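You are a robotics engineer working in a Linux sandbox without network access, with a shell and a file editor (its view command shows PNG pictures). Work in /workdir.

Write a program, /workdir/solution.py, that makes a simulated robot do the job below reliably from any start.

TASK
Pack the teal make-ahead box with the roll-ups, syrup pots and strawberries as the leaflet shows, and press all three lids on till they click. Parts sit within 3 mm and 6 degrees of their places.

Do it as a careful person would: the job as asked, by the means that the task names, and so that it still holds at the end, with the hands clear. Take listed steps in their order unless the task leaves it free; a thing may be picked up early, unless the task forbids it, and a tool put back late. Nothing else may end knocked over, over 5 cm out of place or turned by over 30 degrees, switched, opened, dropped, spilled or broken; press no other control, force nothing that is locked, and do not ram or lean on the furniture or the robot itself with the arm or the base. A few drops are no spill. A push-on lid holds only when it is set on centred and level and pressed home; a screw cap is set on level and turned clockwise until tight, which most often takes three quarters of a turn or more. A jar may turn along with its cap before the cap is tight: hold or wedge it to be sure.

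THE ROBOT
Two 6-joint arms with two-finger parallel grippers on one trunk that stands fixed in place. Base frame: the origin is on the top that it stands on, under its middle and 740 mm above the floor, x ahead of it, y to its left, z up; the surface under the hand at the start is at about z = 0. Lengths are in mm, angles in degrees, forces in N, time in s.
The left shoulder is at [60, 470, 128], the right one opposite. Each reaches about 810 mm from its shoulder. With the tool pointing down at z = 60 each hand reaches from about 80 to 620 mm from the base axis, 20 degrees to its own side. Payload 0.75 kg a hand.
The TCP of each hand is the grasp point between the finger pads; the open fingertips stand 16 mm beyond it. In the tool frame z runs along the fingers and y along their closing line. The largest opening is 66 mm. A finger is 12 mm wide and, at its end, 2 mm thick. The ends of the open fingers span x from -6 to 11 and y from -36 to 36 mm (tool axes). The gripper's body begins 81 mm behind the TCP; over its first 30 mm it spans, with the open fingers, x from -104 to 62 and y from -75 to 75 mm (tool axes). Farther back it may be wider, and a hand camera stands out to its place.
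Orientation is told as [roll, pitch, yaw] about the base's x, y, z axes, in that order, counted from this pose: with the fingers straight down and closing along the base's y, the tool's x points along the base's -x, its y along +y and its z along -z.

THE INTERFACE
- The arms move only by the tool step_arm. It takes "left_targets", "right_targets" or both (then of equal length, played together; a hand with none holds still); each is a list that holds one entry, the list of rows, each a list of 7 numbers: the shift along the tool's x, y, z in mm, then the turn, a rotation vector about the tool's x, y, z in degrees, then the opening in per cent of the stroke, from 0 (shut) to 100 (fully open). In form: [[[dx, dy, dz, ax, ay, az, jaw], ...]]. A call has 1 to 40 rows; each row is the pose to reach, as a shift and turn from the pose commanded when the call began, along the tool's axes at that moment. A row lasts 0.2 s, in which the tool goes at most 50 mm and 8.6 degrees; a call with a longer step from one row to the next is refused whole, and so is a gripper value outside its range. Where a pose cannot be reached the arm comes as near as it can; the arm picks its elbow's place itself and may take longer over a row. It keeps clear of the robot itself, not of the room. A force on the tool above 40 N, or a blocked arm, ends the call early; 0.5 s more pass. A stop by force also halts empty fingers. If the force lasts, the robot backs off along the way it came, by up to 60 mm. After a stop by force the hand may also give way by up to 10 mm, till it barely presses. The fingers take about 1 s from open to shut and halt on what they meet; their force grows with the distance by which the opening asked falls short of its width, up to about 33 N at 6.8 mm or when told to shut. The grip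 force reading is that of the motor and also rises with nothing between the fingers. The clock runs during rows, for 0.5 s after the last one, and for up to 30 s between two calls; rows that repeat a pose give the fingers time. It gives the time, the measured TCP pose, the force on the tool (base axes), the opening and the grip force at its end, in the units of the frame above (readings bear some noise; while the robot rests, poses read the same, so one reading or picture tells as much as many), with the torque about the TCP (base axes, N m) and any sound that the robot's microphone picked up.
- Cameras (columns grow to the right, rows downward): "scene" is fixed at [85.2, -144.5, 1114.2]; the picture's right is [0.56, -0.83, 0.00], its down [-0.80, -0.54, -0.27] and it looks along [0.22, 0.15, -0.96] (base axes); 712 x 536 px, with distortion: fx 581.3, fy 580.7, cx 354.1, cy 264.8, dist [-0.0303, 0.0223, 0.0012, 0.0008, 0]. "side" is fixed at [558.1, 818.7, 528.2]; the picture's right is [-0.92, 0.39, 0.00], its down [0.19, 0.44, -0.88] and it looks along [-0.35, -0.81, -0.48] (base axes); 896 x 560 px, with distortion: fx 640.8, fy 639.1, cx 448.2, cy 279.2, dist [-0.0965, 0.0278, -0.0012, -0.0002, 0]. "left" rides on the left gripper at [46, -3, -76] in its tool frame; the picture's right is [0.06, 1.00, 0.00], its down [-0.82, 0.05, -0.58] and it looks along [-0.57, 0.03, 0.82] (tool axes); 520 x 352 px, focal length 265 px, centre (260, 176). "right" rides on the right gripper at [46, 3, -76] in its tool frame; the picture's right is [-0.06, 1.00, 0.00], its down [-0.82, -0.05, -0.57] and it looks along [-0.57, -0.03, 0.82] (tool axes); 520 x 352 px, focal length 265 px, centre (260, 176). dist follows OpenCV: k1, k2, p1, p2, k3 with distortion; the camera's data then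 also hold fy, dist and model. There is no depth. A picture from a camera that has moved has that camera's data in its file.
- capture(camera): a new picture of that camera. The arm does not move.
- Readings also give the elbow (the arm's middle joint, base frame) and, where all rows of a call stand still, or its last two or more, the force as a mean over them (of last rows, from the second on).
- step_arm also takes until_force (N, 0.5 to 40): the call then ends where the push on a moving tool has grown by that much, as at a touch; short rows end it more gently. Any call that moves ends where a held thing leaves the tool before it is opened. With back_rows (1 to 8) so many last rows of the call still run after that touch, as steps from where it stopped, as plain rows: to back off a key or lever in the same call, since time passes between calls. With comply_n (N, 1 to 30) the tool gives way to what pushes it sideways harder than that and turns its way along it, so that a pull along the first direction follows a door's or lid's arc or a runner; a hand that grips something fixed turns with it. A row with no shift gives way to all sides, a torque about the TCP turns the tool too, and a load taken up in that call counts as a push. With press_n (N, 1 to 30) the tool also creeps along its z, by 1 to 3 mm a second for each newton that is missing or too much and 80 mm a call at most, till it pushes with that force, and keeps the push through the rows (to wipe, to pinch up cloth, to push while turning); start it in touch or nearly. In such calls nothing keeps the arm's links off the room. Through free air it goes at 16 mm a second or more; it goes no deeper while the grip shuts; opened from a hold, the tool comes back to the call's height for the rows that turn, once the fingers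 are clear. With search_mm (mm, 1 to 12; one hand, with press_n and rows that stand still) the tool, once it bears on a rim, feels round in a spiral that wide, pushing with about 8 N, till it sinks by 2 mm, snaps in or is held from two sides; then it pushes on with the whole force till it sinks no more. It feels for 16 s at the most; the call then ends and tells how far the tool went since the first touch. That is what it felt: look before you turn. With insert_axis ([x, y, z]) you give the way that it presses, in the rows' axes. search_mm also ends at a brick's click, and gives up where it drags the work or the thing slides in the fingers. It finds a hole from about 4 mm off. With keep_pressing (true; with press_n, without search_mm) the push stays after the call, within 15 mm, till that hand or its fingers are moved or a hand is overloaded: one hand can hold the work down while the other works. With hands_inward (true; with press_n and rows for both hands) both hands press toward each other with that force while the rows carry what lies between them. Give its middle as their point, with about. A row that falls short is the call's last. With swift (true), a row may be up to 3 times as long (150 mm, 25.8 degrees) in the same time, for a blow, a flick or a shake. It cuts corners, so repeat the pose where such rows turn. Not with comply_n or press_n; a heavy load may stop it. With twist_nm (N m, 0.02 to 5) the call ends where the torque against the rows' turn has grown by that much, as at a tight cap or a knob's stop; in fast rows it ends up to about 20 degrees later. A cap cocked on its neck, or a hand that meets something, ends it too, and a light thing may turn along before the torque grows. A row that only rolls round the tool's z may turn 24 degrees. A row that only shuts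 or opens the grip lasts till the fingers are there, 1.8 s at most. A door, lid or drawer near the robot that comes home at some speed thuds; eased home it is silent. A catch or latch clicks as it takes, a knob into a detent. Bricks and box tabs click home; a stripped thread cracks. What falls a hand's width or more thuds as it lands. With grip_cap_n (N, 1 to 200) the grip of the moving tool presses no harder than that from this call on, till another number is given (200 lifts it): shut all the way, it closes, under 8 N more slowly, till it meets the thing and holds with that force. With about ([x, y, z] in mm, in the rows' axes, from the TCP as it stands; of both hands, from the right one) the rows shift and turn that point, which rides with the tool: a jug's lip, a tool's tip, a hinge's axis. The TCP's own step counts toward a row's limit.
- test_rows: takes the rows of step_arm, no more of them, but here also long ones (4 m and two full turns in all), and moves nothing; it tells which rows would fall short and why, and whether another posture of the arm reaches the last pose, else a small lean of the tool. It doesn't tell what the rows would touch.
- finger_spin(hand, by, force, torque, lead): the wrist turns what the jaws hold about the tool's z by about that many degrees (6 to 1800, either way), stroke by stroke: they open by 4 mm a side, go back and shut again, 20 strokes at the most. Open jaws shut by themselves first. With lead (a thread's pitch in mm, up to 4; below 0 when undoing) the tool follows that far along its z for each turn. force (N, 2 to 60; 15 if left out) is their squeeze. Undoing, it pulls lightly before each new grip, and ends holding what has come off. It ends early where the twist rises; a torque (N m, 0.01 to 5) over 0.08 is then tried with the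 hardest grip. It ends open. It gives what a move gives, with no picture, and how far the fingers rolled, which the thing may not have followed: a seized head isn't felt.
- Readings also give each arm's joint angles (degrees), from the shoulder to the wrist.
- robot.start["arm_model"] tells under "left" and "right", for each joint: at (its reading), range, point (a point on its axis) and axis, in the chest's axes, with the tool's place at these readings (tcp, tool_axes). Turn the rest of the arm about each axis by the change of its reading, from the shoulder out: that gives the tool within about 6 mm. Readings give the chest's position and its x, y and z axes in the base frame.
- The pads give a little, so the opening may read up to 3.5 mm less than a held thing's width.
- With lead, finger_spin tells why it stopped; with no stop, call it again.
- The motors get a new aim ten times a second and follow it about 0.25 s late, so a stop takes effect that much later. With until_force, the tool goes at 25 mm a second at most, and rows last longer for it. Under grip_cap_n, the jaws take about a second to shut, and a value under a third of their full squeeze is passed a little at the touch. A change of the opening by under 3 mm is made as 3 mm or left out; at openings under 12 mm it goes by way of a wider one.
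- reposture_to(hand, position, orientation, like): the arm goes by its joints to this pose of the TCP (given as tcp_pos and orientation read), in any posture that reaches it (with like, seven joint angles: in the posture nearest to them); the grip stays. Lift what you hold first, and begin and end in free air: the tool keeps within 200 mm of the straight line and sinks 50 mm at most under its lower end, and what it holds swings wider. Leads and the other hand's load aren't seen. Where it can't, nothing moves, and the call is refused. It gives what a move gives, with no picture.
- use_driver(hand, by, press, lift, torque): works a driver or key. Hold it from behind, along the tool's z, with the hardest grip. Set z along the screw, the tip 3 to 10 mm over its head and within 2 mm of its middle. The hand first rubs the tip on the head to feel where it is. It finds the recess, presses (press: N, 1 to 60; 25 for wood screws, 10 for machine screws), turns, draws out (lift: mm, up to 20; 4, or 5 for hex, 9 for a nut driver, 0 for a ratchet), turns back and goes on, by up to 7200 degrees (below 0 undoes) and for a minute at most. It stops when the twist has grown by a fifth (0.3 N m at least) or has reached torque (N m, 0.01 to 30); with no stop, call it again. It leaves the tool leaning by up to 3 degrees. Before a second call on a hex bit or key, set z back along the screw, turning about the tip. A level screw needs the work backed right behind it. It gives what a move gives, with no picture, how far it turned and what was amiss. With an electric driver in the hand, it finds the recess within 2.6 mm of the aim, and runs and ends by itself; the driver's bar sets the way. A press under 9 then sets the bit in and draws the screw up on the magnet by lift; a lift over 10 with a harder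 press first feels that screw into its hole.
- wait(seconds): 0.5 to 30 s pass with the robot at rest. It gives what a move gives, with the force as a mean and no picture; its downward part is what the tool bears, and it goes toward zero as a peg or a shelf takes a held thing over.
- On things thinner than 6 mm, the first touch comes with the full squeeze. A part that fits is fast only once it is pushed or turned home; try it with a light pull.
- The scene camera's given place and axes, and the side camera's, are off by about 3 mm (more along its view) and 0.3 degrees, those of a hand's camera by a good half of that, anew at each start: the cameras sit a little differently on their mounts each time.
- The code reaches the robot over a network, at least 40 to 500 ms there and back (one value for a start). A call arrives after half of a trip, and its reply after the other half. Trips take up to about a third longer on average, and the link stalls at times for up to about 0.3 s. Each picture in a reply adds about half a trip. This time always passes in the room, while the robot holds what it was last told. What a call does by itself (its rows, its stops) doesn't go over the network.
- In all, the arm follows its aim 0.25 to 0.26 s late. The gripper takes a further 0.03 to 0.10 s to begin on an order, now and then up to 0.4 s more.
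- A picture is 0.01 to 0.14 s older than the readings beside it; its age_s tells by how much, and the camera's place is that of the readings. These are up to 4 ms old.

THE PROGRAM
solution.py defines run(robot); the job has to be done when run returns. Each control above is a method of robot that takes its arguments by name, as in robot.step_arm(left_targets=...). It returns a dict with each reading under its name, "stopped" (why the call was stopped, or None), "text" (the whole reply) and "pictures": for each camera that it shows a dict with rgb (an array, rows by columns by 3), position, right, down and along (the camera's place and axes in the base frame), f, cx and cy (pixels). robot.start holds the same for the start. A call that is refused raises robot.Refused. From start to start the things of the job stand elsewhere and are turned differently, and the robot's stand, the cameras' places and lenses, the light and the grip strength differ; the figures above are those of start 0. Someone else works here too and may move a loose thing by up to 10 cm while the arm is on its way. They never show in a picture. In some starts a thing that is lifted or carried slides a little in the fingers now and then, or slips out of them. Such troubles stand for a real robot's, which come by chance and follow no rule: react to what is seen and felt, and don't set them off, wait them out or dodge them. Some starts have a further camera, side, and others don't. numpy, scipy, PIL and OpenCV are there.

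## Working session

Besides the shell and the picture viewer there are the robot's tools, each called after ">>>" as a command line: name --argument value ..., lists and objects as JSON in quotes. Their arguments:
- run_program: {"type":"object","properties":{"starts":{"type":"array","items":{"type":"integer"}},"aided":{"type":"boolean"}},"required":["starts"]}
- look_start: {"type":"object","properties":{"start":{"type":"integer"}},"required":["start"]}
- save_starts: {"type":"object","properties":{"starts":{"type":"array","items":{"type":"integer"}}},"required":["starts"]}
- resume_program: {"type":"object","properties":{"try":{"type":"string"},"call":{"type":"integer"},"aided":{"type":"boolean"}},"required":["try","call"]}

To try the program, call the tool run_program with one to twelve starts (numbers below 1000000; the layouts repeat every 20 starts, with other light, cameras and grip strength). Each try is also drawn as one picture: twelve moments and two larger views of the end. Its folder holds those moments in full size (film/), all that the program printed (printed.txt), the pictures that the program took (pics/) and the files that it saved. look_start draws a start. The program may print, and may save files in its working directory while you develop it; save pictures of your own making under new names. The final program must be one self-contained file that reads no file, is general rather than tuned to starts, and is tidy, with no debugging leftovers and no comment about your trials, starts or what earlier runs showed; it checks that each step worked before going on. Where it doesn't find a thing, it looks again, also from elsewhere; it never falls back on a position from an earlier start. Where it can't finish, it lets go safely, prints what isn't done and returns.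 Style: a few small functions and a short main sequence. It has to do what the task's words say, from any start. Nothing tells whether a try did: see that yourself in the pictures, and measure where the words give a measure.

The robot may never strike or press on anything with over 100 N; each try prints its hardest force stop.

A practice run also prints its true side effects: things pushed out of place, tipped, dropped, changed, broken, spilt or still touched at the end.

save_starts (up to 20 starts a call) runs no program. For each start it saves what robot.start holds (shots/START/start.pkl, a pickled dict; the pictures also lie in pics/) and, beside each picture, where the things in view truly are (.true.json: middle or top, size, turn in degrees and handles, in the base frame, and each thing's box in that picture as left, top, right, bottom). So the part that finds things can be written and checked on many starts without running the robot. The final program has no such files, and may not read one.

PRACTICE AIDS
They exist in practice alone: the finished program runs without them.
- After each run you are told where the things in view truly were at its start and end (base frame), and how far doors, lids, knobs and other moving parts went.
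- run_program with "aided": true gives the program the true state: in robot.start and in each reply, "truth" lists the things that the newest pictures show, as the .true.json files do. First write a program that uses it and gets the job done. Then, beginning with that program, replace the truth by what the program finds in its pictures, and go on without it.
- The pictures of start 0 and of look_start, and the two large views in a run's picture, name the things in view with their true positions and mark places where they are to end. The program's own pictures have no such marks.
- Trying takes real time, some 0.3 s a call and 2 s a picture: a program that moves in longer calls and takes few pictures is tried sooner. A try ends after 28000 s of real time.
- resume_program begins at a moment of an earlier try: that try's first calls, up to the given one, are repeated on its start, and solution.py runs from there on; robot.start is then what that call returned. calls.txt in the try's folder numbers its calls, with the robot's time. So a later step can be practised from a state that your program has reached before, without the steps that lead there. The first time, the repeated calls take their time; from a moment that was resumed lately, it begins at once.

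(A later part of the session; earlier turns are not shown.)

```bash
cd /workdir; cat dev/src/f_room.py; cat dev/seg.sh; tail -60 runs/049_start135/trace.txt | cut -c1-220
```

```text
# ---------------------------------------------------------------- looking

Shot = namedtuple("Shot", "camera view hands")
Sighting = namedtuple("Sighting", "score sure place doubt perched")


def best_of(sightings):
    return max(sightings, key=lambda sighting: sighting.score)


class Thing(Link):
    def __init__(self, belief, kind):
        super().__init__(belief, level(300, 0, -100), np.zeros((6, 6)), vague=kind.vague)
        self.kind, self.known = kind, False
        self.slacks = []          # covariances of what may befall it unseen, the likeliest first
        self.rough = False        # only the scene camera has told its place
        self.perched = False      # it was found lying on other things, at a height that is still unsure
        self.origin = None        # where it was taken from
        self.hunches = []         # poses at which to try it when it is lost
        self.tried = []           # the tool poses in which a hand has come for it in vain

    def rest(self, place, doubt, parent=None):
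        """Takes it to stand free at about this place in the room."""
        self.restart(inv(parent.place()) @ place if parent else place, doubt, parent)
        self.slacks = [self.kind.doubt(5, 0, 0)]
        if self.kind is not BOX and not parent:
            self.slacks.append(self.kind.doubt(5, 4, 5))

    def lose(self):
        self.rest(self.place(), np.zeros((6, 6)))
        self.known = False

    def span_z(self):
        """The heights of its lowest and its highest point."""
        heights = carried(self.place(), np.vstack(self.kind.body.corners))[:, 2]
        return heights.min(), heights.max()

    def covers(self, place):
        """Whether a place lies within its bounds, seen from above."""
        return (abs((inv(self.place()) @ place)[:2, 3]) < self.kind.body.bounds[-1, :2]).all()

    def overlaps(self, place, other):
        """Whether at this place it would take up the same room as a thing that cannot bear it."""
        bearers = [TRAY] + [BOX, RACK] * (self.origin is not None) + [POT] * (self.kind is CAP)
        if self in other.ancestors() or other.kind in bearers and other.kind is not self.kind:
            return False
        T = inv(other.place()) @ place
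        return other.kind.encloses(self.kind, T) or self.kind.encloses(other.kind, inv(T))

    def hold(self, arm, grip):
        """Takes it to be centred between the fingers, which have closed at about this grip."""
        kind, pinch = self.kind, adjoint(grip @ pose(PAD) @ level(z=-self.kind.past))
        off = twist(inv(arm.place()) @ self.place() @ grip) * (1, 0, 1, 0, 1, 0)
        along, up, slide = (0.3, 1.5, 0) if kind.soft else (0.7, 0.7, 4.5)
        doubt = variances(along, 0.2, up, 0.4, 1, 0.3 if kind.squeeze > 10 else 1)
        self.restart(nudged(np.eye(4), off) @ inv(grip), pinch @ doubt @ pinch.T, arm)
        self.tried = []
        self.slacks = [pinch @ variances(slide, 0.3, 5.5, *np.multiply(kind.swing, k)) @ pinch.T for k in (1, 3)]

    def nestle(self):
        """Takes what lies on the rack to lie within its cradle, whatever its shaded side suggests."""
        miss = min(self.pose[1, 3] - np.array(CRADLES), key=abs)
        if isinstance(self.parent, Thing) and self.parent.kind is RACK and abs(miss) < 5:
            excess = miss - np.clip(miss, -0.7, 0.7)
            self.pose = level(y=-excess) @ self.pose
            self.loosen(variances(0, excess, 0, 0, 0, 0))

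    def held(self):
        return isinstance(self.parent, Arm)

    def bears(self):
        return any(link.parent is self for link in self.belief.links)

    def shape(self):
        """Its shape, flattened if it is soft and between the fingers."""
        if not (self.kind.soft and self.held()):
            return self.kind.shape
        flat, turn = np.clip(self.parent.opening / self.kind.width, 0.7, 1), self.pose[:3, :3]
        return Shape([solid @ turn.T * (1, flat, flat ** -0.5) @ turn for solid in self.kind.solids])


class Room:
    """The robot, its cameras and the things round it."""

    def __init__(self, robot):
        self.robot, self.belief = robot, Belief()
        self.arms = {side: Arm(robot, side, self.belief) for side in SHOULDERS}
        self.cameras = {side: Link(self.belief, arm.mount, variances(2, 2, 2.5, 0.25, 0.25, 0.25), arm)
                        for side, arm in self.arms.items()}
        self.cameras["scene"] = Link(self.belief, View(robot.start["pictures"]["scene"]).told_pose,
                                     variances(0, 0, 10, 0, 0, 0))
        self.things = [Thing(self.belief, kind) for kind in KINDS for _ in range(kind.count)]
        self.box = next(thing for thing in self.things if thing.kind is BOX)
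        self.shots = {}           # the newest of each camera

    def other(self, arm):
        return next(other for other in self.arms.values() if other is not arm)

    def load(self, arm):
        return next((thing for thing in self.things if thing.parent is arm), None)

    def free_arms(self):
        return [arm for arm in self.arms.values() if not self.load(arm)]

    def clicked(self):
        return any(arm.clicked for arm in self.arms.values())

    def known(self, but=None):
        return [thing for thing in self.things if thing.known and thing is not but]

    def capture(self, name):
        view = View(self.robot.capture(camera=name)["pictures"][name])
        if name in self.arms:
            self.arms[name].take_reading(view.told_pose @ inv(self.arms[name].mount))
        hands = [(arm, Shape(both_fingers(FINGER, arm.opening) + HAND, 100)) for arm in self.arms.values()]
        self.shots[name] = Shot(self.cameras[name], view, hands)
        return self.shots[name]

    def calibrate_mount(self, side):
        """The open fingers show how a hand's camera sits on its mount."""
        arm = self.arms[side]
        arm.set_jaw(STROKE)
        reading, shot = arm.read_pose, self.capture(side)
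        arm.mount = inv(reading) @ shot.view.told_pose
        arm.take_reading(reading)
        fingers = Link(self.belief, np.eye(4), np.zeros((6, 6)), arm)
        T, _, doubt = self.belief.between(shot.camera, fingers)
        fit = match(shot.view, Shape(both_fingers(FINGER_OUTLINE, arm.opening)), [black], T, doubt)
        if fit and fit.share > 0.6:
            self.belief.update(shot.camera, fingers, fit)

    def calibrate_arm(self, arm):
        """Measures the box with a hand's camera; tells whether that agrees with what was believed of the arm."""
        shot, doubt = self.capture(arm.side), self.belief.doubt.copy()
        narrow = self.fit(shot, self.box)
        arm.loosen(ARM_DOUBT)
        self.box.loosen(BOX.doubt(4, 0, 0))
        wide = self.fit(shot, self.box)
        agrees = not (narrow and wide) or wide.score < narrow.score + 0.13 and narrow.surprise < 20
        if agrees:
            self.belief.doubt = doubt
        seen = self.measure(shot, self.box)
        if seen is False:
            self.box.lose()
        return agrees and seen

    def fit(self, shot, thing, slack=0):
        back = inv(shot.camera.place())
        covers = [(other.kind.body, back @ other.place(), 0.7) for other in self.known(but=thing)]
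        covers += [(shape, back @ arm.place(), 1.0) for arm, shape in shot.hands]
        T, _, doubt = self.belief.between(shot.camera, thing)
        return match(shot.view, thing.shape(), thing.kind.tints, T, doubt + slack, covers)

    def measure(self, shot, thing, slacks=()):
        """True if a thing is seen, False if it is plainly missing, else None.

        It is taken to have moved within the first slack if that fits clearly better,
        and within a later one only if nothing else fits.
        """
        best, taken = self.fit(shot, thing), 0
        if best is None:
            return None
        seen = max(best.share, best.score) > 0.5 and best.surprise < 20
        for slack in slacks:
            fit = self.fit(shot, thing, slack)
            gain = fit and min(50, best.length / 3.3) * (fit.score - best.score) - (fit.surprise - best.surprise) / 2
            if fit and fit.share > 0.62 and fit.score > 0.5 and gain > 6:
                best, taken, seen = fit, slack, True
            if seen:
                break
        if not seen:
            return False if best.share < 0.35 and best.score < 0.5 else None
        thing.loosen(taken + thing.rough * thing.kind.doubt(30, 0, 0))
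        thing.rough = False
        self.belief.update(shot.camera, thing, best)
        thing.nestle()
        return True

    def align(self, shot, tray):
        """Corrects the place of a tray, whose rim is too unclear to correct the camera by."""
        fit = self.fit(shot, tray)
        if fit and fit.share > 0.8 and fit.length > 300 and fit.surprise < 7:
            tray.rest(upright(shot.camera.place() @ fit.pose, 0), TRAY.doubt(5, 0.4, 0.2))

    def look(self, name, *focus):
        """Measures what a camera sees and seeks the lost things in focus; tells what was seen."""
        shot, seen = self.capture(name), {}
        in_turn = sorted(self.known(), key=lambda t: (t is not self.box, t in focus[-1:], t not in focus))
        for thing in in_turn if name in self.arms else ():
            if thing.kind is TRAY:
                self.align(shot, thing)
            else:
                seen[thing] = self.measure(shot, thing, thing.slacks if thing in focus else ())
        for thing in focus:
            if not thing.known:
                seen[thing] = self.seek(shot, thing)
        return seen

    def clearance(self, shape, T, but):
        """How near a shape at T comes to the things in the room."""
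        gaps = [15]
        for thing in self.known(but):
            body, there = thing.kind.body, inv(thing.place()) @ T
            if but not in thing.ancestors():
                gaps += [body.gap(carried(there, shape.points)), shape.gap(carried(inv(there), body.points))]
        return min(gaps)

    def standing(self, kind, x, y, yaw):
        """The pose of a thing that stands here on the table, a tray or the box."""
        floor = TRAY_FLOOR * any(other.kind is TRAY and other.covers(level(x, y)) for other in self.known())
        if self.box.known and self.box.covers(level(x, y)):
            floor = 49 if kind is LID else 4
        return level(x, y, floor * (1.7 if kind is ROLL else 1) - kind.bottom, yaw)

    def rivals(self, thing, place):
        return [other for other in self.known() if thing.overlaps(place, other)]

    def vacant(self, thing, place, score=1):
        """Whether a thing may be here; what was taken for the short divider may prove a part of the long one."""
        return all(thing.kind is LONG and other.kind is SHORT and other.origin is None and score > 0.62
                   for other in self.rivals(thing, place))

    def guesses(self, thing, eye, place):
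        """The poses, with their covariances, in which a thing would look from the point eye as it does at this place.

        What has been carried may have fallen on top of what the box holds.
        """
        kind = thing.kind
        options = [(place, kind.doubt(5, 2.5 if kind is ROLL else 0.4, 0.2))]
        taken = any(other.kind is kind and other.covers(place) for other in self.known())
        if thing.origin is not None and self.box.known and self.box.bears() and not taken:
            ray = eye - carried(place, kind.shape.bounds.mean(0))
            heaps = [pose(ray * height / ray[2]) @ place for height in (16, 32, 48)]
            options += [(heap, kind.doubt(5, 5, 8)) for heap in heaps if self.box.covers(heap)]
        return [(guess @ level(yaw=twin), doubt) for (guess, doubt), twin in product(options, kind.twins)
                if self.vacant(thing, guess @ level(yaw=twin))]

    def sight(self, shot, thing, guess, doubt):
        """How well a lost thing fits near a guess."""
        thing.rest(guess, doubt)
        fit = self.fit(shot, thing)
        if fit is None:
            return Sighting(0, False, guess, doubt, False)
        place = shot.camera.place() @ fit.pose
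        perched = doubt[3, 3] > 1
        place = place if perched else upright(place, guess[2, 3])
        flaw = thing.kind.plate and 0.25 * dullness(shot.view, thing.kind.shape, fit.pose)
        share, score = fit.share - flaw, fit.score - flaw
        vacant = self.vacant(thing, place, score)
        return Sighting(score * vacant - 0.08 * perched, vacant and max(share, score) > 0.55, place, doubt, perched)

    def sightings(self, shot, thing):
        """The best fit of a lost thing at each hunch and at each likely place, the best of them first."""
        kind, camera, last = thing.kind, shot.camera.place(), thing.place()
        places = thing.hunches + [self.standing(kind, *place) for place in likely_places(shot.view, camera, kind)]
        groups = filter(None, (self.guesses(thing, camera[:3, 3], place) for place in places))
        found = []
        for rank, group in enumerate(islice(groups, len(thing.hunches) + max(5, 18 // len(kind.twins)))):
            if thing is self.box and thing.origin is not None:
                group = [guess for guess in group if abs(wrap(heading(guess[0]) - heading(last))) <= 90]
            best = best_of(self.sight(shot, thing, *guess) for guess in group)
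            slid = [best.place @ level(x) for x in (-39, -26, -13, 13, 26, 39) if kind.plate and best.score > 0.2]
            best = best_of([best, *(self.sight(shot, thing, place, best.doubt) for place in slid)])
            found.append(best._replace(score=best.score - 0.05 * min(rank, 3)))
        thing.rest(last, np.zeros((6, 6)))
        return sorted(found, key=lambda sighting: -sighting.score)

    def seek(self, shot, thing):
        """Takes a lost thing to be where it fits best, if it fits well enough."""
        best = next((sighting for sighting in self.sightings(shot, thing) if sighting.sure), None)
        if best is None:
            return False
        for other in self.rivals(thing, best.place):
            other.lose()
        thing.rest(best.place, best.doubt, self.box if self.box.known and self.box.covers(best.place) else None)
        thing.known, thing.rough, thing.perched, thing.hunches = True, thing is not self.box, best.perched, []
        if shot.camera.parent:
            self.measure(shot, thing)
        return True
#!/bin/bash
# seg.sh RUN from to : trace lines between two calls, without the things out of focus
W=2000 /workdir/dev/tr.sh $1 | awk -v a=$2 -v b=$3 '{if(match($0,/#[0-9]+/)) n=substr($0,RSTART+1,RLENGTH-1)+0} n>=a&&n<=b' | python3 -c "
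import sys,re
for l in sys.stdin:
    l=l.rstrip()
    if l.startswith('LOOK'):
        h,t=l.split('s:',1); l=h.rsplit(' ',1)[0]+':'+';'.join(p for p in t.split(';') if ('<' in p and ((' NO ' not in p and ' ?? ' not in p) or p.count('/')>2 or p is t.split(';')[-1])) or 'SOUGHT' in p or ' d[' in p)
    l=re.sub(r\"\{'until_force': 15\}|; the commanded.*|\s+$\",'',l); print(re.sub(r' +',' ',l)[:${W:-220}])"
  #696 t=1139 r (251.5 -487.6 250.5 | -130.0 tilt 0.0) o65.9 F[0.9, 0.8, -0.7] g0.0    miss [1.5 2.4 0.5]
  #697 t=1142 l (183.6 54.2 179.7 | 106.3 tilt 3.0) o66.1 F[-1.5, 4.0, -1.5] g0.1    miss [-2.2  1.5  1.5]
LOOK 270 #698 left 1.0s: box <0.90/0.83/4 0.91/0.85/1> ERR(5.6 0.0 0.4|0.2); rack <0.94/0.91/6 0.93/0.91/1> ERR(5.6 -0.1 1.2|-0.6); roll-up <0.71/0.71/1 0.73/0.73/0> ERR(5.5 0.0 0.9|-0.5); roll-up <0.88/0.88/2 0.94/0.94/
  #699 t=1147 l (249.4 489.6 249.7 | 129.9 tilt 0.4) o66.1 F[1.6, -0.7, 1.8] g0.1    miss [-0.6 -0.4 -0.3]
  #700 t=1151 r (183.9 -27.9 177.7 | -105.5 tilt 2.8) o65.9 F[-1.3, -3.6, -0.2] g0.0    miss [-3.5 -1.8 -0.7]
LOOK 271 #701 right 0.9s: box <0.90/0.77/4 0.93/0.80/2> ERR(5.6 0.0 0.4|0.2); rack <0.60/0.65/2 0.62/0.65/0> ERR(5.6 -0.1 1.2|-0.6); roll-up <0.68/0.69/1 0.70/0.70/0> ERR(5.5 0.0 0.9|-0.5); roll-up <0.81/0.82/1 0.81/0.82
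-- fill box lid
-- approach box lid right
  #702 t=1156 l (271.3 208.0 210.1 | 70.2 tilt 31.7) o66.1 F[-2.4, 1.1, -1.4] g0.0    miss [ 3.   0.2 -0.7]
  #703 t=1160 r (421.3 -374.8 125.7 | -90.4 tilt 14.6) o65.9 F[3.4, 0.2, 0.2] g0.2    miss [ 2.5 -0.7  2.6]
LOOK 272 #704 right 0.3s: box ERR(5.5 0.1 0.4|0.2); box lid <0.92/0.92/1 0.93/0.93/0> ERR(4.3 -1.4 -1.3|-0.4)
  #705 t=1162 r (420.2 -329.1 97.6 | -90.3 tilt 14.1) o65.9 F[0.7, 1.2, 1.4] g0.0    miss [1.  2.2 1.3]
LOOK 273 #706 right 0.3s: box ERR(5.5 0.0 0.4|0.1); box lid <0.96/0.96/1 0.96/0.96/1> ERR(4.4 -1.4 -1.4|-0.4)
CHECK box lid False offset [398.93 -45.83   0.48] tries 0 rel [ 326.1  229.8  -45.9    0.1    0.1 -179.5]
-- grasp box lid right
  #707 t=1165 r (420.4 -329.4 96.2 | -90.5 tilt 13.9) o31.9 F[-1.0, -0.1, 1.3] g0.0   
  #708 t=1168 r (418.8 -320.4 50.5 | -90.6 tilt 13.9) o31.9 F[0.6, -0.3, 2.0] g0.0 {'until_force': 15}   miss [-0.6 -0.2 -1. ]
LOOK 274 #709 right 0.2s: box lid <0.99/0.99/2 0.98/0.98/2> ERR(4.5 -1.4 -1.5|-0.3)
  #710 t=1170 r (420.4 -315.9 35.3 | -90.6 tilt 14.0) o31.9 F[-0.1, 0.3, 1.3] g0.1 {'until_force': 15}   miss [ 0.9  0.5 -1.1]
  #711 t=1171 r (420.2 -315.3 35.2 | -90.1 tilt 14.2) o15.5 F[0.6, -0.4, 5.2] g28.2 {'grip_cap_n': 200}  
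  #712 t=1173 r (421.8 -314.7 59.9 | -89.9 tilt 14.2) o15.5 F[1.1, 0.1, -3.4] g28.0    miss [ 1.6  0.6 -0.3]
LOOK 275 #713 right 0.2s: box lid <0.97/0.97/1 0.98/0.98/0> ERR(4.9 -1.6 -1.5|-0.0)
-- insert box lid right
-- carry box lid right
  #714 t=1175 r (421.3 -313.6 132.5 | -89.8 tilt 14.2) o15.5 F[0.1, 0.4, -3.6] g28.0    miss [-0.6  0.9 -1.3]
  #715 t=1180 r (195.6 -207.2 130.4 | -90.6 tilt 14.6) o15.5 F[2.0, 2.6, -0.9] g28.1    miss [ 1.1 -1.1 -2.3]
LOOK 276 #716 right 0.3s: box <1.00/1.00/1 1.00/1.00/0> ERR(5.5 0.1 0.5|0.2); rack ?? <0.48/0.47/0>; box lid <0.89/0.89/0 0.90/0.90/0> ERR(5.7 -0.0 0.7|-0.7)
LOOK 277 #717 left 0.7s: box <0.95/0.89/4 0.95/0.90/2> ERR(5.5 -0.0 0.5|0.1); rack ERR(5.5 -0.2 1.3|-0.7); roll-up ERR(5.4 -0.0 0.9|-0.5); roll-up ERR(6.0 -1.0 1.4|-0.5); roll-up ERR(6.4 -0.6 0.6|1.4); roll-up ERR(5.1 -1
  #718 t=1185 r (195.8 16.0 135.1 | -90.6 tilt 14.2) o15.5 F[-1.3, -2.7, -2.1] g28.1    miss [1.3 2.2 2.2]
LOOK 278 #719 right 0.2s: box ?? <->; box lid <0.40/0.40/1 0.92/0.92/2> d[ 0.3 -0.  -7.   0.  -0.3  0. ] ERR(6.9 0.4 0.7|-0.6)
LOOK 279 #720 left 0.5s: box <0.99/0.91/2 0.99/0.95/0> ERR(5.5 -0.0 0.5|0.1); rack ERR(5.5 -0.2 1.3|-0.7); roll-up ERR(5.4 -0.0 0.9|-0.5); roll-up ERR(6.0 -1.0 1.4|-0.5); roll-up ERR(6.5 -0.5 0.6|1.4); roll-up ERR(5.1 -1
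  #721 t=1187 r (193.8 10.1 104.7 | -91.1 tilt 13.4) o15.5 F[-0.1, 1.3, -0.8] g27.4    miss [-0.7 -3.6 -5.1]
  #722 t=1188 r (193.5 13.2 96.4 | -90.8 tilt 13.9) o15.5 F[0.7, 0.3, -1.1] g28.3    miss [-1.  -0.6 -3.4]
LOOK 280 #723 right 0.2s: box ?? <->; box lid <0.91/0.91/0 0.91/0.91/0> ERR(5.7 0.4 1.0|0.3)
LOOK 281 #724 left 0.3s: box <1.00/1.00/1 1.00/1.00/0> ERR(5.5 -0.0 0.5|0.1); box lid <0.95/0.95/0 0.99/0.99/0> ERR(5.8 0.4 1.0|0.3)
  #725 t=1190 r (194.3 14.1 98.0 | -90.8 tilt 13.8) o15.5 F[-0.9, -3.4, -2.7] g28.2    miss [-0.2  0.4  0.1] OFF [0.3 9.2 0.1]
  #726 t=1192 r (194.5 13.7 91.0 | -90.9 tilt 14.3) o15.5 F[0.8, 1.2, 2.0] g28.5    miss [-0.  -0.1  0.5]
LOOK 282 #727 right 0.2s: box ?? <->; box lid <0.94/0.94/0 0.94/0.94/0> ERR(5.7 -0.1 1.3|0.1)
LOOK 283 #728 left 0.3s: box <1.00/1.00/0 1.00/1.00/0> ERR(5.5 -0.3 0.5|0.1); box lid <0.97/0.97/0 0.96/0.96/0> ERR(5.6 -0.1 1.4|0.1) OFF [0.2 2.1 0.5]
  #729 t=1193 r (194.4 13.7 90.6 | -91.0 tilt 14.3) o15.5 F[-0.7, -1.3, 1.0] g28.1    miss [-0.1  0.2  2.7] OFF [0.5 2.  0.5]
-- let_go box lid box right
  #730 t=1194 r (195.0 13.5 90.4 | -90.9 tilt 14.3) o31.3 F[-0.2, -1.8, 0.7] g0.0   
  #731 t=1196 r (195.0 9.3 111.2 | -90.8 tilt 14.7) o31.3 F[-0.7, 0.4, -1.8] g0.1    miss [0.2 0.8 0.9]
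-- approach box lid left
  #732 t=1198 r (269.3 -183.8 212.1 | -70.1 tilt 32.2) o66.1 F[1.7, 1.9, 0.5] g0.0    miss [ 0.7 -2.7  0.6]
  #733 t=1201 l (197.5 68.8 169.7 | 89.1 tilt 14.1) o66.1 F[-0.3, 3.1, -1.2] g0.0    miss [ 1.3 -1.8  0.9]
LOOK 284 #734 left 0.2s: box ?? <->; box lid <0.99/0.99/1 0.99/0.99/0> d[-1.6 -0.1  0.2  0.  -0.2  0.1] ERR(6.2 -1.6 -0.3|0.1)
  #735 t=1202 l (196.1 18.4 110.8 | 88.9 tilt 13.9) o66.1 F[-1.3, 2.3, 0.1] g0.1    miss [ 0.8 -0.   0.2]
LOOK 285 #736 left 0.2s: box ?? <->; box lid <0.99/0.99/0 1.00/1.00/0> ERR(6.1 -1.5 -0.1|0.1)
LOOK 286 #737 right 0.3s: box <0.89/0.89/2 0.91/0.91/0> ERR(5.3 -0.3 0.5|0.0); box lid ERR(5.9 -1.1 0.4|0.1)
CHECK box lid True offset [0.95 1.   0.27] tries 1 rel [   0.8    0.6    0.9   -0.3   -0.3 -179.9] TRUE in box (0.0 0.0 49.5 | 0.0 tilt 0.0) 0
-- press box lid left
  #738 t=1204 l (194.9 9.2 133.2 | 90.0 tilt 0.2) o48.2 F[-0.1, 1.6, -0.3] g0.1    miss [-0.1  0.4  0.2]
  #739 t=1207 l (194.3 9.4 96.4 | 89.8 tilt 0.3) o15.8 F[-0.2, -0.2, 2.1] g7.7    miss [-0.7  0.5 -0.5]
  #740 t=1208 l (194.1 8.6 93.4 | 89.8 tilt 0.4) o15.8 F[0.4, 1.2, 8.2] g5.8    miss [-0.9 -0.2  3.6]
  #741 t=1214 l (194.0 7.1 82.8 | 89.8 tilt 1.7) o16.0 F[-1.6, 4.7, 21.6] g6.1 {'press_n': 20}  ['heard: snap']
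  #742 t=1216 l (194.6 8.2 128.2 | 90.3 tilt 2.1) o15.8 F[-0.3, 0.0, -3.4] g5.6   ['heard: pop']
  #743 t=1220 l (249.6 491.0 254.2 | 130.1 tilt 0.5) o15.8 F[1.2, -0.3, -1.3] g6.0    miss [-0.4  1.   4.2]
  #744 t=1224 r (249.2 -489.2 248.4 | -130.0 tilt 0.3) o66.1 F[1.3, -0.1, -0.1] g0.0    miss [-0.8  0.8 -1.6]
PRINT The box is packed and its three lids have clicked.
```

```bash
cd /workdir; cat dev/src/c_parts.py
```

```text
# ---------------------------------------------------------------- the parts
# A part's origin is the middle of its underside, a roll-up's is on its axis.
# The box's x points to its pot end.

SIGNS = (-1, 1)
TRAY_FLOOR = 4.3
CRADLES = (64.15, -64.15, 26.1, -26.1)    # where the roll-ups lie across the rack


def box_solids():
    solids = wall(rounded(114.8, 93, 6.8, [(-3.2, 0), (0, 3.2), (0, 55.2), (-0.8, 56), (-2.2, 56),
                                           (-3, 55.2), (-3, 0.5)]))
    ring = wall(rounded(21.65, 21.65, 21.65, [(0, 1), (0, 10.9), (-2.15, 10.9), (-2.15, 1)], 4))
    for s in SIGNS:
        solids += [block((17, 58), (s * y - 1.43, s * y + 1.43), (1, 13)) for y in (20.55, 73.55)]
        solids += [block((56.6, 59.4), (s * 19.4, s * 74.7), (1, 13.01))]
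        solids += [block((8.1 + k * 2.6, 8.1 + k * 5.45), (s * 83.3, s * 91), (1, 42.5)) for k in SIGNS]
        solids += [block((106, 113), (s * 2.6, s * 5.45), (1, 42.5))]
        solids += [piece + (83.2, s * 47, 0) for piece in ring]
    return solids + [block((-112.3, 112.3), (-90.5, 90.5), (0.6, 3))]


def divider_solids(half, ribs):
    plate = np.r_[block((4.7 - half, half - 4.7), (-2, 2), [0]), block((-half, half), (-2, 2), (4.7, 46))]
    return [plate] + [block((s * 2.6, s * 5.5), (-6, 6), (0.2, 38.5)) for s in SIGNS if ribs]


def rack_solids():
    solids = [block((-54, 54), (-86, 86), (0, 3)), block((-29.8, 29.8), (-1.8, 1.8), (1, 40))]
    for s in SIGNS:
        for k in SIGNS:
            solids += [block((s * 50.9, s * 53.9), (k * 12, k * 79), (1, 12))]
            solids += [block((s * 31.2, s * 36.9), (k * y - 1.85, k * y + 1.85), (1, 15))
                       for y in (10.5, 41.65, 48.6, 79.7)]
    return solids


def roll_solids():
    profile = [(10.7, -47.6), (12.8, -44.8), (12.8, 44.8), (10.7, 47.6)]
    return [lathe(profile)[:, [2, 0, 1]]]


def pot_solids():
    collar = rounded(21.4, 21.4, 21.4, [(0, 26.5), (0, 33), (-1.9, 33), (-1.9, 26.5)], 6)
    return [lathe([(18.3, 0), (19.4, 26.6)])] + wall(collar)


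def berry_solids():
    profile = [(7.4, -18.5), (11.1, -17.5), (15.1, -12), (16.6, -5), (15.4, 2), (13.2, 9), (9.7, 16),
               (5.6, 22), (1.5, 23.6)]
    lying = level(-0.95, -0.3, 14.2, -9.3) @ pose(turn=(0, 24.2, 0))
    return [carried(lying, lathe(profile, 24)[:, [2, 0, 1]])]


def handle_solids():
    return [np.vstack(rounded(34.8, 7.8, 2, [(0, 12), (0, 25.3), (-1.7, 27)], 2))]


def tray_solids():
    rim = [(-1, 0), (0, 3), (0, 9.5), (-1, 10.5), (-2.5, 10.5), (-3.5, 9.5), (-4, 0.2)]
    return wall(rounded(160, 155, 14, rim)) + [np.vstack(rounded(158, 153, 12, [(0, 0.1), (0, TRAY_FLOOR)]))]


def both_fingers(finger, opening):
    return [(np.array(finger) + (0, opening / 2, 0)) * (1, s, 1) for s in SIGNS]


PAD = (3, 0, 16)          # the middle of the fingertips, in the tool's frame
FINGER_OUTLINE = [(8.75, 0, 16), (-1.5, 0, 16), (23.2, 36.7, -60), (-29.85, 7.9, -62)]
FINGER = np.r_[block((-1.5, 8.75), (0, 1.5), [16]), block((-18, 18), (1, 18.5), [-24]),
               block((-28, 29), (2.5, 26), [-48]), block((-22, 22), (3, 26), [-78])]
HAND = [block((-22, 22), (-75, 75), (-105, -78.5)), block((-35, 25), (-30, 30), (-240, -100)),
        block((-104, -30), (-32, 32), (-150, -101))]
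CAMERA = block((30, 70), (-24, 24), (-100, -62))
HAND_SKIN = Shape(HAND + [CAMERA], 25).points


@lru_cache
def hand_shape(opening):
    """The hand with the space between its fingers, in which nothing else may stand."""
    fingers = both_fingers(FINGER, opening)
    between = np.minimum(0.98 * np.vstack(fingers), (np.inf, np.inf, 8))
    return Shape([*fingers, between, *HAND, CAMERA], 5)


def contrast(more, less, gain):
    """A tint that tells how much the colour channels 'more' outweigh the channels 'less'."""
    def tint(colours):
        a, b = colours[..., more].mean(-1), colours[..., less].mean(-1)
        return gain * (a - b) / (a + b + 20)
    return tint


def teal(colours):
    return np.clip(contrast([1, 2], [0], 5)(colours), -0.1, 1)


def white(colours):
    return np.log(colours.min(-1) + 20)


def bright(colours):
    return 2 * white(colours)


def golden(colours):
    red, green, blue = np.moveaxis(colours, -1, 0)
    hue = (green - blue) / (abs(red - blue) + 3) + 0.3 * blue / (red + 5)
    return np.clip(np.minimum(WARM(colours), 7.5 * (hue - 0.45)), -0.3, 2)


def yellow(colours):
    red, green, blue = np.moveaxis(colours, -1, 0)
    return np.clip(4 * np.minimum(2 * green - red - blue, red - blue) / (green + 20), -0.1, 2.5)


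def black(colours):
    return np.clip((110 - colours.max(-1)) / 50, 0, 1)


WARM, COOL, RED = contrast([0], [2], 2.5), contrast([2], [0], 4), contrast([0], [1], 2.5)
TEAL_RANGE = ((160, 200), (0.36, 2), (20, 999))
WHITE_RANGE = ((-99, 999), (-1, 0.36), (105, 999))
ROUND, HALVES = range(0, 360, 15), (0, 180)
SLANTS = list(product((0, -12, 12, -24, 24), (0, -12, 12)))


@dataclass(eq=False)
class Kind:
    """A kind of thing: how it looks, and how it is held."""

    name: str
    count: int
    solids: list
    tints: list               # functions of colour, one of which falls across its silhouette
    colours: list             # bounds of hue, saturation and value
    coloured: int = 1         # so many of the first solids show those colours
    rim: float = 0            # the radius of a round rim by which it is told sooner than by colour
    clear: tuple = ()         # further solids, which are milky and show no sure outline
    turns: tuple = HALVES     # the turns about z that leave it the same
    twins: tuple = (0,)       # the turns at which it looks much alike
    plate: bool = False       # it is a thin white plate, which any long bright edge resembles
    holds: tuple = ()         # x, y, z where the fingers may close on it, and the yaw of their closing line from y
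    past: float = 0           # how far the fingertips go past that point
    peek: float = 0           # how far back the open hand has to stay for its camera to see the near end
    width: float = 0          # between the fingers
    taper: float = 0          # how much narrower it is where they close across its x
    squeeze: float = 200      # N
    leans: tuple = ((0, 0),)  # how the tool may lean sideways and backward
    catches: tuple = ()       # further holds, good only for fishing it out of a corner
    soft: bool = False        # it flattens in the grip
    vague: float = 0          # the share by which its size may seem to differ
    swing: tuple = (0.3, 2.5, 0.3)  # how far it is apt to turn between the fingers, in the tool's axes
    axes: tuple = (0, 2)      # those of its axes whose direction can be seen

    def __post_init__(self):
        self.shape = Shape(self.solids)
        self.body = Shape([*self.solids, *self.clear]) if self.clear else self.shape
        self.bottom, self.top = self.body.bounds[[0, -1], 2]

    def doubt(self, shift, rise, tilt):
        """A covariance of its pose, with a yaw that moves its ends about as far as the shift."""
        yaw = 0 if self.turns is ROUND else np.degrees(0.8 * shift / abs(self.shape.bounds[:, :2]).max())
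        return variances(shift, shift, rise, tilt, tilt, yaw + 0.1)

    def grips(self, fishing):
        """The poses in which the tool can hold it, apart from those that its symmetry gives."""
        holds, leans = (self.catches, SLANTS) if fishing else (self.holds, self.leans)
        spins, tips = HALVES if len(self.turns) == 1 else [0], pose((-PAD[0], 0, self.past - PAD[2]))
        return [level(*hold) @ level(yaw=spin) @ pose(turn=(*lean, 0)) @ DOWN @ tips
                for hold, spin, lean in product(holds, spins, leans)]

    def girth(self, grip):
        """Its width between the fingers in this grip."""
        return self.width - self.taper * (1 - grip[0, 1] ** 2)

    def encloses(self, other, T):
        """Whether the middle of another kind of thing at T lies within its bounds."""
        middle, bounds = carried(T, other.shape.bounds.mean(0)), self.body.bounds
        return (abs(middle - bounds.mean(0)) < np.ptp(bounds, axis=0) / 2 + 2).all()

    def fills(self, opening):
        """Whether fingers that have shut to this opening hold it."""
        return max(1.5, self.width - self.taper - 8) < opening < self.width + 3


TRAY = Kind("tray", 2, tray_solids(), [COOL], [((-99, 999), (-1, 0.35), (35, 999))], coloured=16, twins=(0, 90))
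BOX = Kind("box", 1, box_solids(), [teal], [TEAL_RANGE], coloured=16, turns=(0,), twins=HALVES, vague=0.006,
           holds=[(-113.3, 0, 42, 90), (-14, 91.5, 42), (-14, -91.5, 42)], past=12, width=3, swing=(3, 3, 1))
LID = Kind("box lid", 1, handle_solids(), [teal], [TEAL_RANGE],
           clear=[block((-118.5, 118.5), (-96.5, 96.5), (0, 12))],
           holds=[(0, 0, 21)], past=4, width=15.6, leans=[(0, 0), (0, -14), (0, 14)])
RACK = Kind("rack", 1, rack_solids(), [WARM], [((17, 31), (0.5, 2), (90, 999))],
            holds=[(0, 0, 30)], past=10, width=3.6)
LONG = Kind("long divider", 1, divider_solids(88.5, True), [white], [WHITE_RANGE], plate=True,
            holds=[(0, 0, 32)], past=6, width=12, leans=[(0, 0), (0, -20), (0, 20)])
SHORT = Kind("short divider", 1, divider_solids(50, False), [white], [WHITE_RANGE], plate=True,
             holds=[(0, 0, 37)], past=10, width=4, leans=[(0, 0), (0, -20), (0, 20)])
ROLL = Kind("roll-up", 4, roll_solids(), [golden], [((27, 40), (0.56, 2), (40, 999))], axes=(0,),
            holds=[(0, 0, 0), (-9, 0, 1.5), (9, 0, 1.5)], past=5, peek=13, width=25.6, squeeze=1.5, soft=True,
            vague=0.015, leans=[(lean, 0) for lean in (0, -11, 11, -17, 17)])
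CAP = Kind("pot lid", 2, [lathe([(24.1, 0), (24.1, 10.5)])], [yellow], [((39, 62), (0.52, 2), (60, 999))],
           turns=ROUND, axes=(2,), holds=[(0, 0, 6)], past=3.5, width=48, squeeze=8,
           leans=[(0, 0), (0, 12), (0, 24)])
BERRY = Kind("strawberry", 2, berry_solids(), [RED], [((-15, 12), (0.5, 2), (30, 999))],
             turns=(0,), twins=range(0, 360, 30), axes=(0,),
             holds=[(0, 0, 11.2, 90)], past=6.5, width=43, taper=10, squeeze=5, swing=(1, 0, 1), vague=0.025,
             leans=list(product((0, -3.5, 3.5), (0, -10, 10))),
             catches=[(0, 0, 16, 90), *[(-4, 0, 17.5, yaw) for yaw in range(-60, 61, 20)]])
POT = Kind("syrup pot", 2, pot_solids(), [contrast([0], [1], 5), bright],
           [((8, 29), (0.25, 2), (40, 999)), WHITE_RANGE],     # glare may turn the syrup white
           rim=20, turns=ROUND, axes=(2,), holds=[(0, 0, 29.5)], past=7, width=42, squeeze=8,
           leans=[(0, 0), (0, -12)])
KINDS = [TRAY, BOX, LID, RACK, ROLL, CAP, BERRY, LONG, SHORT, POT]
```

```bash
cd /workdir; for r in runs/049_start13[4689] runs/049_start142 runs/049_start126; do echo $r; grep -A6 -e '-- press' $r/trace.txt | grep '#' | cut -c1-130; done
```

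```text
runs/049_start134
  #432 t=682 r (236.3 -7.9 96.7 | -90.1 tilt 0.1) o55.5 F[0.3, 0.8, -1.9] g0.0    miss [-0.4  0.4 -1.2]
  #433 t=684 r (237.0 -8.9 62.7 | -89.8 tilt 0.2) o27.0 F[-0.1, 1.5, 0.4] g0.1    miss [ 0.3 -0.7  0.8]
  #434 t=685 r (236.4 -7.7 57.1 | -90.3 tilt 0.2) o8.4 F[-0.2, -0.8, 6.6] g1.6    miss [-0.2  0.5  2.2]
  #435 t=691 r (236.9 -6.8 56.9 | -90.3 tilt 0.9) o8.4 F[-2.5, -7.5, 20.6] g1.6 {'press_n': 20}  
  #436 t=696 r (237.1 -6.1 55.9 | -90.4 tilt 1.2) o8.4 F[-4.9, -11.0, 26.1] g1.4 {'press_n': 26}  ['heard: snap']
  #437 t=698 r (234.5 -11.3 98.1 | -90.2 tilt 2.1) o8.0 F[0.8, 1.3, -1.7] g0.1   
  #470 t=751 r (144.7 -7.4 98.9 | -120.5 tilt 0.4) o35.7 F[1.2, 3.4, -0.6] g0.0    miss [-0.5  0.5  1.1]
  #471 t=753 r (144.1 -7.8 60.2 | -119.9 tilt 0.2) o8.0 F[0.3, 0.1, 1.7] g0.0    miss [-1.   0.1 -1.5]
  #472 t=754 r (144.2 -7.8 56.9 | -119.9 tilt 0.1) o8.0 F[-2.2, -0.5, 8.8] g0.1    miss [-1.   0.1  2.1]
  #473 t=760 r (143.8 -7.1 55.7 | -119.9 tilt 0.8) o8.0 F[-2.6, -5.6, 16.6] g0.1 {'press_n': 20}  ['heard: snap']
  #474 t=762 r (143.3 -10.6 107.4 | -119.7 tilt 1.9) o8.0 F[0.9, -0.1, -0.6] g0.1   
  #579 t=931 l (189.8 72.8 131.8 | 90.3 tilt 0.1) o46.7 F[-0.5, 3.0, -1.0] g0.0    miss [ 0.8 -0.5  0. ]
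  #580 t=933 l (188.1 72.2 96.0 | 89.7 tilt 0.1) o13.7 F[-0.1, -1.6, 0.9] g0.0    miss [-0.9 -1.1  0.4]
  #581 t=934 l (187.9 71.6 92.9 | 90.1 tilt 0.3) o8.7 F[-0.5, 0.6, 14.0] g0.1    miss [-1.1 -1.7  4.2]
  #582 t=940 l (187.7 71.5 92.0 | 90.2 tilt 1.1) o8.7 F[-2.1, 4.0, 19.9] g0.1 {'press_n': 20}  ['heard: snap']
  #583 t=942 l (187.0 74.0 147.4 | 90.1 tilt 1.8) o8.7 F[0.4, -0.9, -1.1] g0.0   
  #584 t=946 l (249.8 491.2 252.5 | 129.8 tilt 0.9) o8.7 F[1.1, -0.6, 0.2] g0.0    miss [-0.2  1.2  2.5]
runs/049_start136
  #434 t=768 r (147.7 -4.4 97.2 | -89.9 tilt 0.2) o53.8 F[-0.3, -2.8, 0.0] g0.1    miss [-0.6  0.5 -1.5]
  #435 t=771 r (147.5 -5.5 63.2 | -90.2 tilt 0.2) o20.9 F[-0.6, -0.6, 0.1] g0.1    miss [-0.7 -0.6  0.7]
  #436 t=772 r (147.6 -5.2 58.0 | -89.8 tilt 0.0) o7.7 F[-0.4, -2.0, 5.7] g0.1    miss [-0.7 -0.4  2.5]
  #437 t=778 r (148.3 -4.5 56.3 | -89.7 tilt 0.4) o7.7 F[-1.9, -8.3, 20.7] g0.0 {'press_n': 20}  ['heard: snap']
  #438 t=780 r (148.1 -10.5 107.9 | -89.8 tilt 2.0) o7.7 F[0.0, -0.6, -1.5] g0.1   
runs/049_start138
  #439 t=765 r (150.7 -3.0 98.4 | -89.9 tilt 0.2) o53.8 F[0.2, 0.6, -1.6] g0.0    miss [-0.2  0.1  0.1]
  #440 t=768 r (150.6 -3.1 61.5 | -90.1 tilt 0.2) o17.6 F[-0.9, 0.9, 0.8] g0.0    miss [-0.3  0.  -0.7]
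  #441 t=769 r (150.9 -2.5 58.4 | -90.1 tilt 0.4) o7.6 F[-0.2, -1.4, 6.5] g0.2    miss [-0.   0.6  3.3]
  #442 t=775 r (150.6 -1.6 57.0 | -90.0 tilt 0.7) o7.6 F[-1.7, -7.8, 20.8] g0.0 {'press_n': 20}  ['heard: snap']
  #443 t=777 r (150.4 -7.2 108.5 | -90.1 tilt 2.2) o7.6 F[-0.1, 0.5, -0.9] g0.1   
  #550 t=964 l (196.3 77.4 132.2 | 90.1 tilt 0.3) o39.1 F[-0.8, 0.3, -0.3] g0.0    miss [-1.3 -0.2 -0.1]
  #551 t=967 l (197.1 77.3 96.7 | 89.7 tilt 0.3) o8.3 F[0.7, -0.8, 2.3] g0.1    miss [-0.4 -0.4  0.5]
  #552 t=968 l (197.4 76.3 93.3 | 90.1 tilt 0.4) o8.3 F[-1.2, 2.5, 13.6] g0.0    miss [-0.1 -1.3  4.1]
  #553 t=974 l (197.1 76.6 92.2 | 90.0 tilt 0.7) o8.1 F[-2.6, 7.0, 20.8] g0.1 {'press_n': 20}  ['heard: snap']
  #554 t=976 l (200.2 80.4 147.2 | 90.8 tilt 1.7) o8.3 F[-0.3, -0.6, -1.8] g0.0   
  #555 t=980 l (248.5 490.2 252.0 | 129.8 tilt 0.6) o8.3 F[0.9, -0.2, -0.4] g0.1    miss [-1.5  0.2  2. ]
runs/049_start139
  #432 t=754 r (150.1 -80.0 96.7 | -104.5 tilt 0.3) o55.4 F[0.6, 3.2, 0.0] g0.1    miss [ 0.9  0.7 -0.9]
  #433 t=756 r (148.9 -81.1 60.1 | -105.2 tilt 0.1) o22.4 F[-0.8, -0.4, 0.9] g0.1    miss [-0.3 -0.4 -1.4]
  #434 t=758 r (149.9 -80.2 56.7 | -105.1 tilt 0.3) o7.8 F[0.2, -0.7, 6.3] g2.6    miss [0.7 0.5 2.2]
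  #435 t=764 r (150.3 -79.0 55.6 | -105.1 tilt 0.9) o7.6 F[-1.5, -3.8, 21.5] g1.7 {'press_n': 20}  ['heard: snap']
  #436 t=766 r (148.8 -82.0 113.1 | -105.0 tilt 1.8) o7.0 F[0.3, -0.3, -1.4] g0.1   
  #544 t=956 r (190.3 8.6 133.1 | -89.9 tilt 0.4) o8.9 F[-1.8, -4.8, -0.6] g0.1    miss [-1.2 -0.5  0.9]
  #545 t=958 r (191.8 9.1 94.7 | -89.9 tilt 0.1) o8.9 F[0.4, 1.0, 0.7] g0.1    miss [ 0.3  0.1 -1.5]
  #546 t=959 r (192.0 9.9 92.1 | -90.0 tilt 0.3) o8.9 F[0.8, 0.8, 11.1] g0.0    miss [0.5 0.8 3. ]
  #547 t=965 r (192.2 9.7 91.3 | -90.0 tilt 1.3) o8.9 F[-1.4, -5.5, 22.5] g0.1 {'press_n': 20}  ['heard: snap']
  #548 t=967 r (192.2 9.8 143.6 | -89.9 tilt 1.4) o8.9 F[-0.5, -1.7, -1.8] g0.1   
  #549 t=971 l (250.6 489.1 248.0 | 129.9 tilt 0.2) o65.9 F[1.2, -0.1, 0.5] g0.1    miss [ 0.6 -0.9 -2. ]
runs/049_start142
  #437 t=752 r (148.3 -3.6 98.5 | -89.8 tilt 0.0) o53.5 F[-1.4, -1.8, -0.1] g0.0    miss [-0.1  0.2  0.4]
  #438 t=754 r (149.4 -3.2 62.2 | -90.2 tilt 0.2) o20.5 F[0.3, -0.2, 1.6] g0.0    miss [1.  0.6 0.2]
  #439 t=756 r (149.3 -3.0 57.6 | -90.0 tilt 0.3) o7.0 F[-0.8, -1.6, 12.8] g0.0    miss [0.9 0.8 2.6]
  #440 t=761 r (149.2 -3.0 56.5 | -90.0 tilt 0.8) o7.0 F[-2.5, -6.6, 21.4] g0.0 {'press_n': 20}  ['heard: snap']
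  #441 t=763 r (148.2 -4.8 107.8 | -89.9 tilt 2.1) o7.0 F[1.1, 1.4, -2.6] g0.0   
runs/049_start126
  #605 t=1148 r (195.9 1.2 134.0 | -90.1 tilt 0.1) o7.4 F[-0.5, -3.5, -1.5] g0.1    miss [ 0.3 -0.6  1.4]
  #606 t=1150 r (195.5 2.3 96.7 | -89.9 tilt 0.2) o7.4 F[0.4, 0.0, 1.0] g0.1    miss [-0.2  0.5  0.1]
  #607 t=1152 r (195.6 2.7 92.8 | -89.8 tilt 0.1) o7.4 F[0.0, -0.5, 12.2] g0.1    miss [-0.   0.8  3.2]
  #608 t=1158 r (195.3 2.4 91.6 | -89.7 tilt 1.0) o7.4 F[-1.0, -4.8, 19.6] g0.1 {'press_n': 20}  ['heard: snap']
  #609 t=1160 r (195.3 -1.2 140.4 | -90.2 tilt 2.1) o7.4 F[0.0, 0.5, -2.0] g0.1   
  #610 t=1164 l (250.2 491.5 249.8 | 130.2 tilt 0.2) o65.9 F[2.0, 0.3, 1.2] g0.0    miss [ 0.2  1.5 -0.2]
```

```bash
cd /workdir; grep -n -e PRINT -e '-- fill' -e heard runs/049_start128/trace.txt | cut -c1-170 | tail -50; tail -30 runs/049_start128/trace.txt | cut -c1-200
```

```text
38:-- fill box
45:PRINT Setback: the box is not where it was
94:-- fill long divider
139:-- fill short divider
184:-- fill rack
234:-- fill roll-up
276:-- fill roll-up
319:-- fill roll-up
359:-- fill roll-up
399:-- fill syrup pot
441:-- fill syrup pot
483:-- fill pot lid
515:  #415 t=720 r (236.3 -71.1 46.1 | -45.3 tilt 24.6) o54.0 F[-0.2, -0.4, 1.2] g0.0   ['heard: snap']
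524:-- fill pot lid
556:  #447 t=778 r (146.8 -75.6 46.4 | -90.2 tilt 0.3) o57.0 F[0.2, -0.1, 1.0] g0.1   ['heard: snap']
565:-- fill strawberry
606:-- fill strawberry
647:PRINT Setback: the box is not where it was
653:  #522 t=919 r (171.0 -96.5 217.6 | -105.6 tilt 7.0) o65.9 F[1.0, 2.7, 0.1] g0.0   ['heard: thud, thud, thud'] miss [ 3.7 -1.5 -0.3]
668:PRINT Setback: the strawberry is not where it was
683:PRINT Setback: the strawberry is not where it was
698:PRINT Setback: the strawberry is not where it was
720:PRINT Setback: stopped in row 5 (left hand): the force on the tool changed by as much as was asked; the commanded pose now lies on the row's line, as far along as the
732:PRINT Setback: the strawberry is not where it was
782:PRINT Stopped: the strawberry is nowhere to be seen
786:PRINT Not done: strawberry, box lid
  #606 t=1138 l (210.8 201.9 217.3 | 30.7 tilt 6.8) o65.9 F[1.1, -2.1, 1.1] g0.0    miss [-0.7  1.6 -0.3]
LOOK 237 #607 left 0.4s: SOUGHT strawberry MISSING
  #608 t=1142 r (223.0 -99.3 220.4 | -113.2 tilt 7.1) o65.9 F[-0.7, -2.3, -0.9] g0.0    miss [ 1.8 -1.6  2.5]
LOOK 238 #609 right 1.4s: box ERR(15.4 -4.8 -6.0|1.0); rack NO <0.34/0.37/0>; roll-up ?? <0.43/0.43/0>; long divider ERR(16.6 -3.9 -5.5|1.0); short divider NO <0.01/0.04/0>; SOUGHT strawberry MISSING
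  #610 t=1145 r (341.6 -88.5 217.7 | -126.1 tilt 7.2) o65.9 F[-2.2, -3.1, -1.4] g0.2    miss [ 1.2 -1.8 -0.2]
LOOK 239 #611 right 0.7s: SOUGHT strawberry MISSING
  #612 t=1148 r (107.7 -104.5 218.1 | -97.3 tilt 6.9) o65.9 F[0.1, 3.6, 1.3] g0.0    miss [-1.5  0.1  0.2]
LOOK 240 #613 right 1.7s: box ERR(15.3 -4.7 -6.0|1.0); rack ERR(17.6 -4.3 -4.1|0.6); roll-up ?? <0.44/0.44/0>; long divider ERR(16.6 -3.7 -5.5|1.0); short divider NO <0.02/0.07/0>; SOUGHT strawberry M
  #614 t=1153 r (260.4 -255.1 216.5 | -91.8 tilt 6.8) o65.9 F[1.8, 1.3, 0.5] g0.1    miss [ 1.6  0.1 -1.4]
LOOK 241 #615 right 1.0s: box ERR(15.3 -4.7 -6.0|1.0); long divider ERR(16.6 -3.7 -5.5|1.0); short divider NO <0.03/0.03/0>; SOUGHT strawberry MISSING
  #616 t=1157 r (326.1 -222.6 217.4 | -136.7 tilt 6.9) o65.9 F[-1.9, -1.6, -1.3] g0.0    miss [ 0.9  1.3 -0.5]
LOOK 242 #617 right 0.5s: box lid ERR(0.6 -5.4 -0.1|-1.2); SOUGHT strawberry MISSING
  #618 t=1160 r (16.6 -173.3 219.3 | -170.7 tilt 7.0) o65.9 F[-0.2, 2.5, 1.3] g0.1    miss [-0.1 -3.6  1.4]
LOOK 243 #619 right 0.5s: box lid ERR(0.6 -5.4 -0.0|-1.2); SOUGHT strawberry MISSING
  #620 t=1165 r (299.1 -394.0 217.8 | -69.6 tilt 7.2) o65.9 F[2.8, 1.2, 1.3] g0.0    miss [ 0.2  3.7 -0.1]
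LOOK 244 #621 right 0.7s: box ERR(15.0 -4.4 -5.8|1.0); box lid ERR(0.6 -5.6 -0.1|-1.1); SOUGHT strawberry MISSING
  #622 t=1170 r (307.3 -349.1 217.2 | -153.3 tilt 7.0) o65.9 F[0.7, 0.6, 0.8] g0.2    miss [ 0.3  0.2 -0.7]
LOOK 245 #623 right 0.4s: box lid ERR(0.7 -5.7 -0.1|-1.1); SOUGHT strawberry MISSING
  #624 t=1175 l (108.2 -130.2 169.3 | 94.4 tilt 26.9) o65.9 F[-1.2, 3.7, -0.5] g0.0    miss [-2.   1.  -0.1]
LOOK 246 #625 left 0.4s: SOUGHT strawberry MISSING
  #626 t=1181 l (253.5 488.0 248.7 | 129.9 tilt 0.4) o65.9 F[3.0, -0.4, 0.4] g0.1    miss [ 3.5 -2.  -1.3]
  #627 t=1186 r (284.5 -346.3 217.2 | 75.9 tilt 6.9) o65.9 F[-1.5, -1.3, -0.4] g0.1    miss [ 1.   1.1 -0.7]
LOOK 247 #628 right 0.4s: SOUGHT strawberry MISSING
  #629 t=1191 r (295.4 -458.2 217.8 | -176.9 tilt 7.1) o65.9 F[1.4, 0.5, 1.0] g0.1    miss [ 0.2  0.4 -0.1]
LOOK 248 #630 right 0.4s: SOUGHT strawberry MISSING
PRINT Stopped: the strawberry is nowhere to be seen

  #631 t=1193 l (249.5 489.7 248.5 | 130.1 tilt 0.5) o65.9 F[0.8, 0.6, -0.1] g0.0    miss [-0.5 -0.3 -1.5]
  #632 t=1196 r (249.6 -490.8 250.9 | -130.0 tilt 0.4) o65.9 F[0.8, 0.3, -1.6] g0.0    miss [-0.4 -0.8  0.9]
PRINT Not done: strawberry, box lid
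```

```bash
cd /workdir; grep -n -e PRINT -e '-- fill' -e heard runs/049_start127/trace.txt | cut -c1-170 | head -30; ls runs/049_start127 runs/049_start127/film; ls runs/ | grep 049
```

```text
31:-- fill box
54:PRINT Setback: stopped in row 7 (left hand): the held thing left the tool; the commanded pose is now the measured one
101:-- fill long divider
123:PRINT Setback: the long divider is not between the fingers
159:PRINT Setback: the long divider is not where it was
169:PRINT Setback: the long divider is not where it was
179:PRINT Setback: the long divider is not where it was
191:PRINT Setback: the long divider is not where it was
201:PRINT Setback: the long divider is not where it was
224:PRINT Setback: the long divider is not where it was
234:PRINT Setback: the long divider is not where it was
244:PRINT Setback: the long divider is not where it was
254:PRINT Setback: the long divider is not where it was
266:PRINT Setback: the long divider is not where it was
276:PRINT Setback: the long divider is not where it was
288:PRINT Setback: the long divider is not where it was
298:PRINT Setback: the long divider is not where it was
301:PRINT Stopped: the long divider could not be put in place
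305:PRINT Not done: long divider, short divider, rack, roll-up, roll-up, roll-up, roll-up, syrup pot, syrup pot, pot lid, pot lid, strawberry, strawberry, box lid
runs/049_start127:
calls.txt
film
film.png
log.pkl
pics
printed.txt
solution.py
trace.txt

runs/049_start127/film:
00_0s.png
01_35s.png
02_67s.png
03_87s.png
04_117s.png
05_148s.png
06_195s.png
07_239s.png
08_305s.png
09_353s.png
10_442s.png
11_533s.png
049_start126
049_start127
049_start128
049_start129
049_start131
049_start134
049_start135
049_start136
049_start137
049_start138
049_start139
049_start142
```

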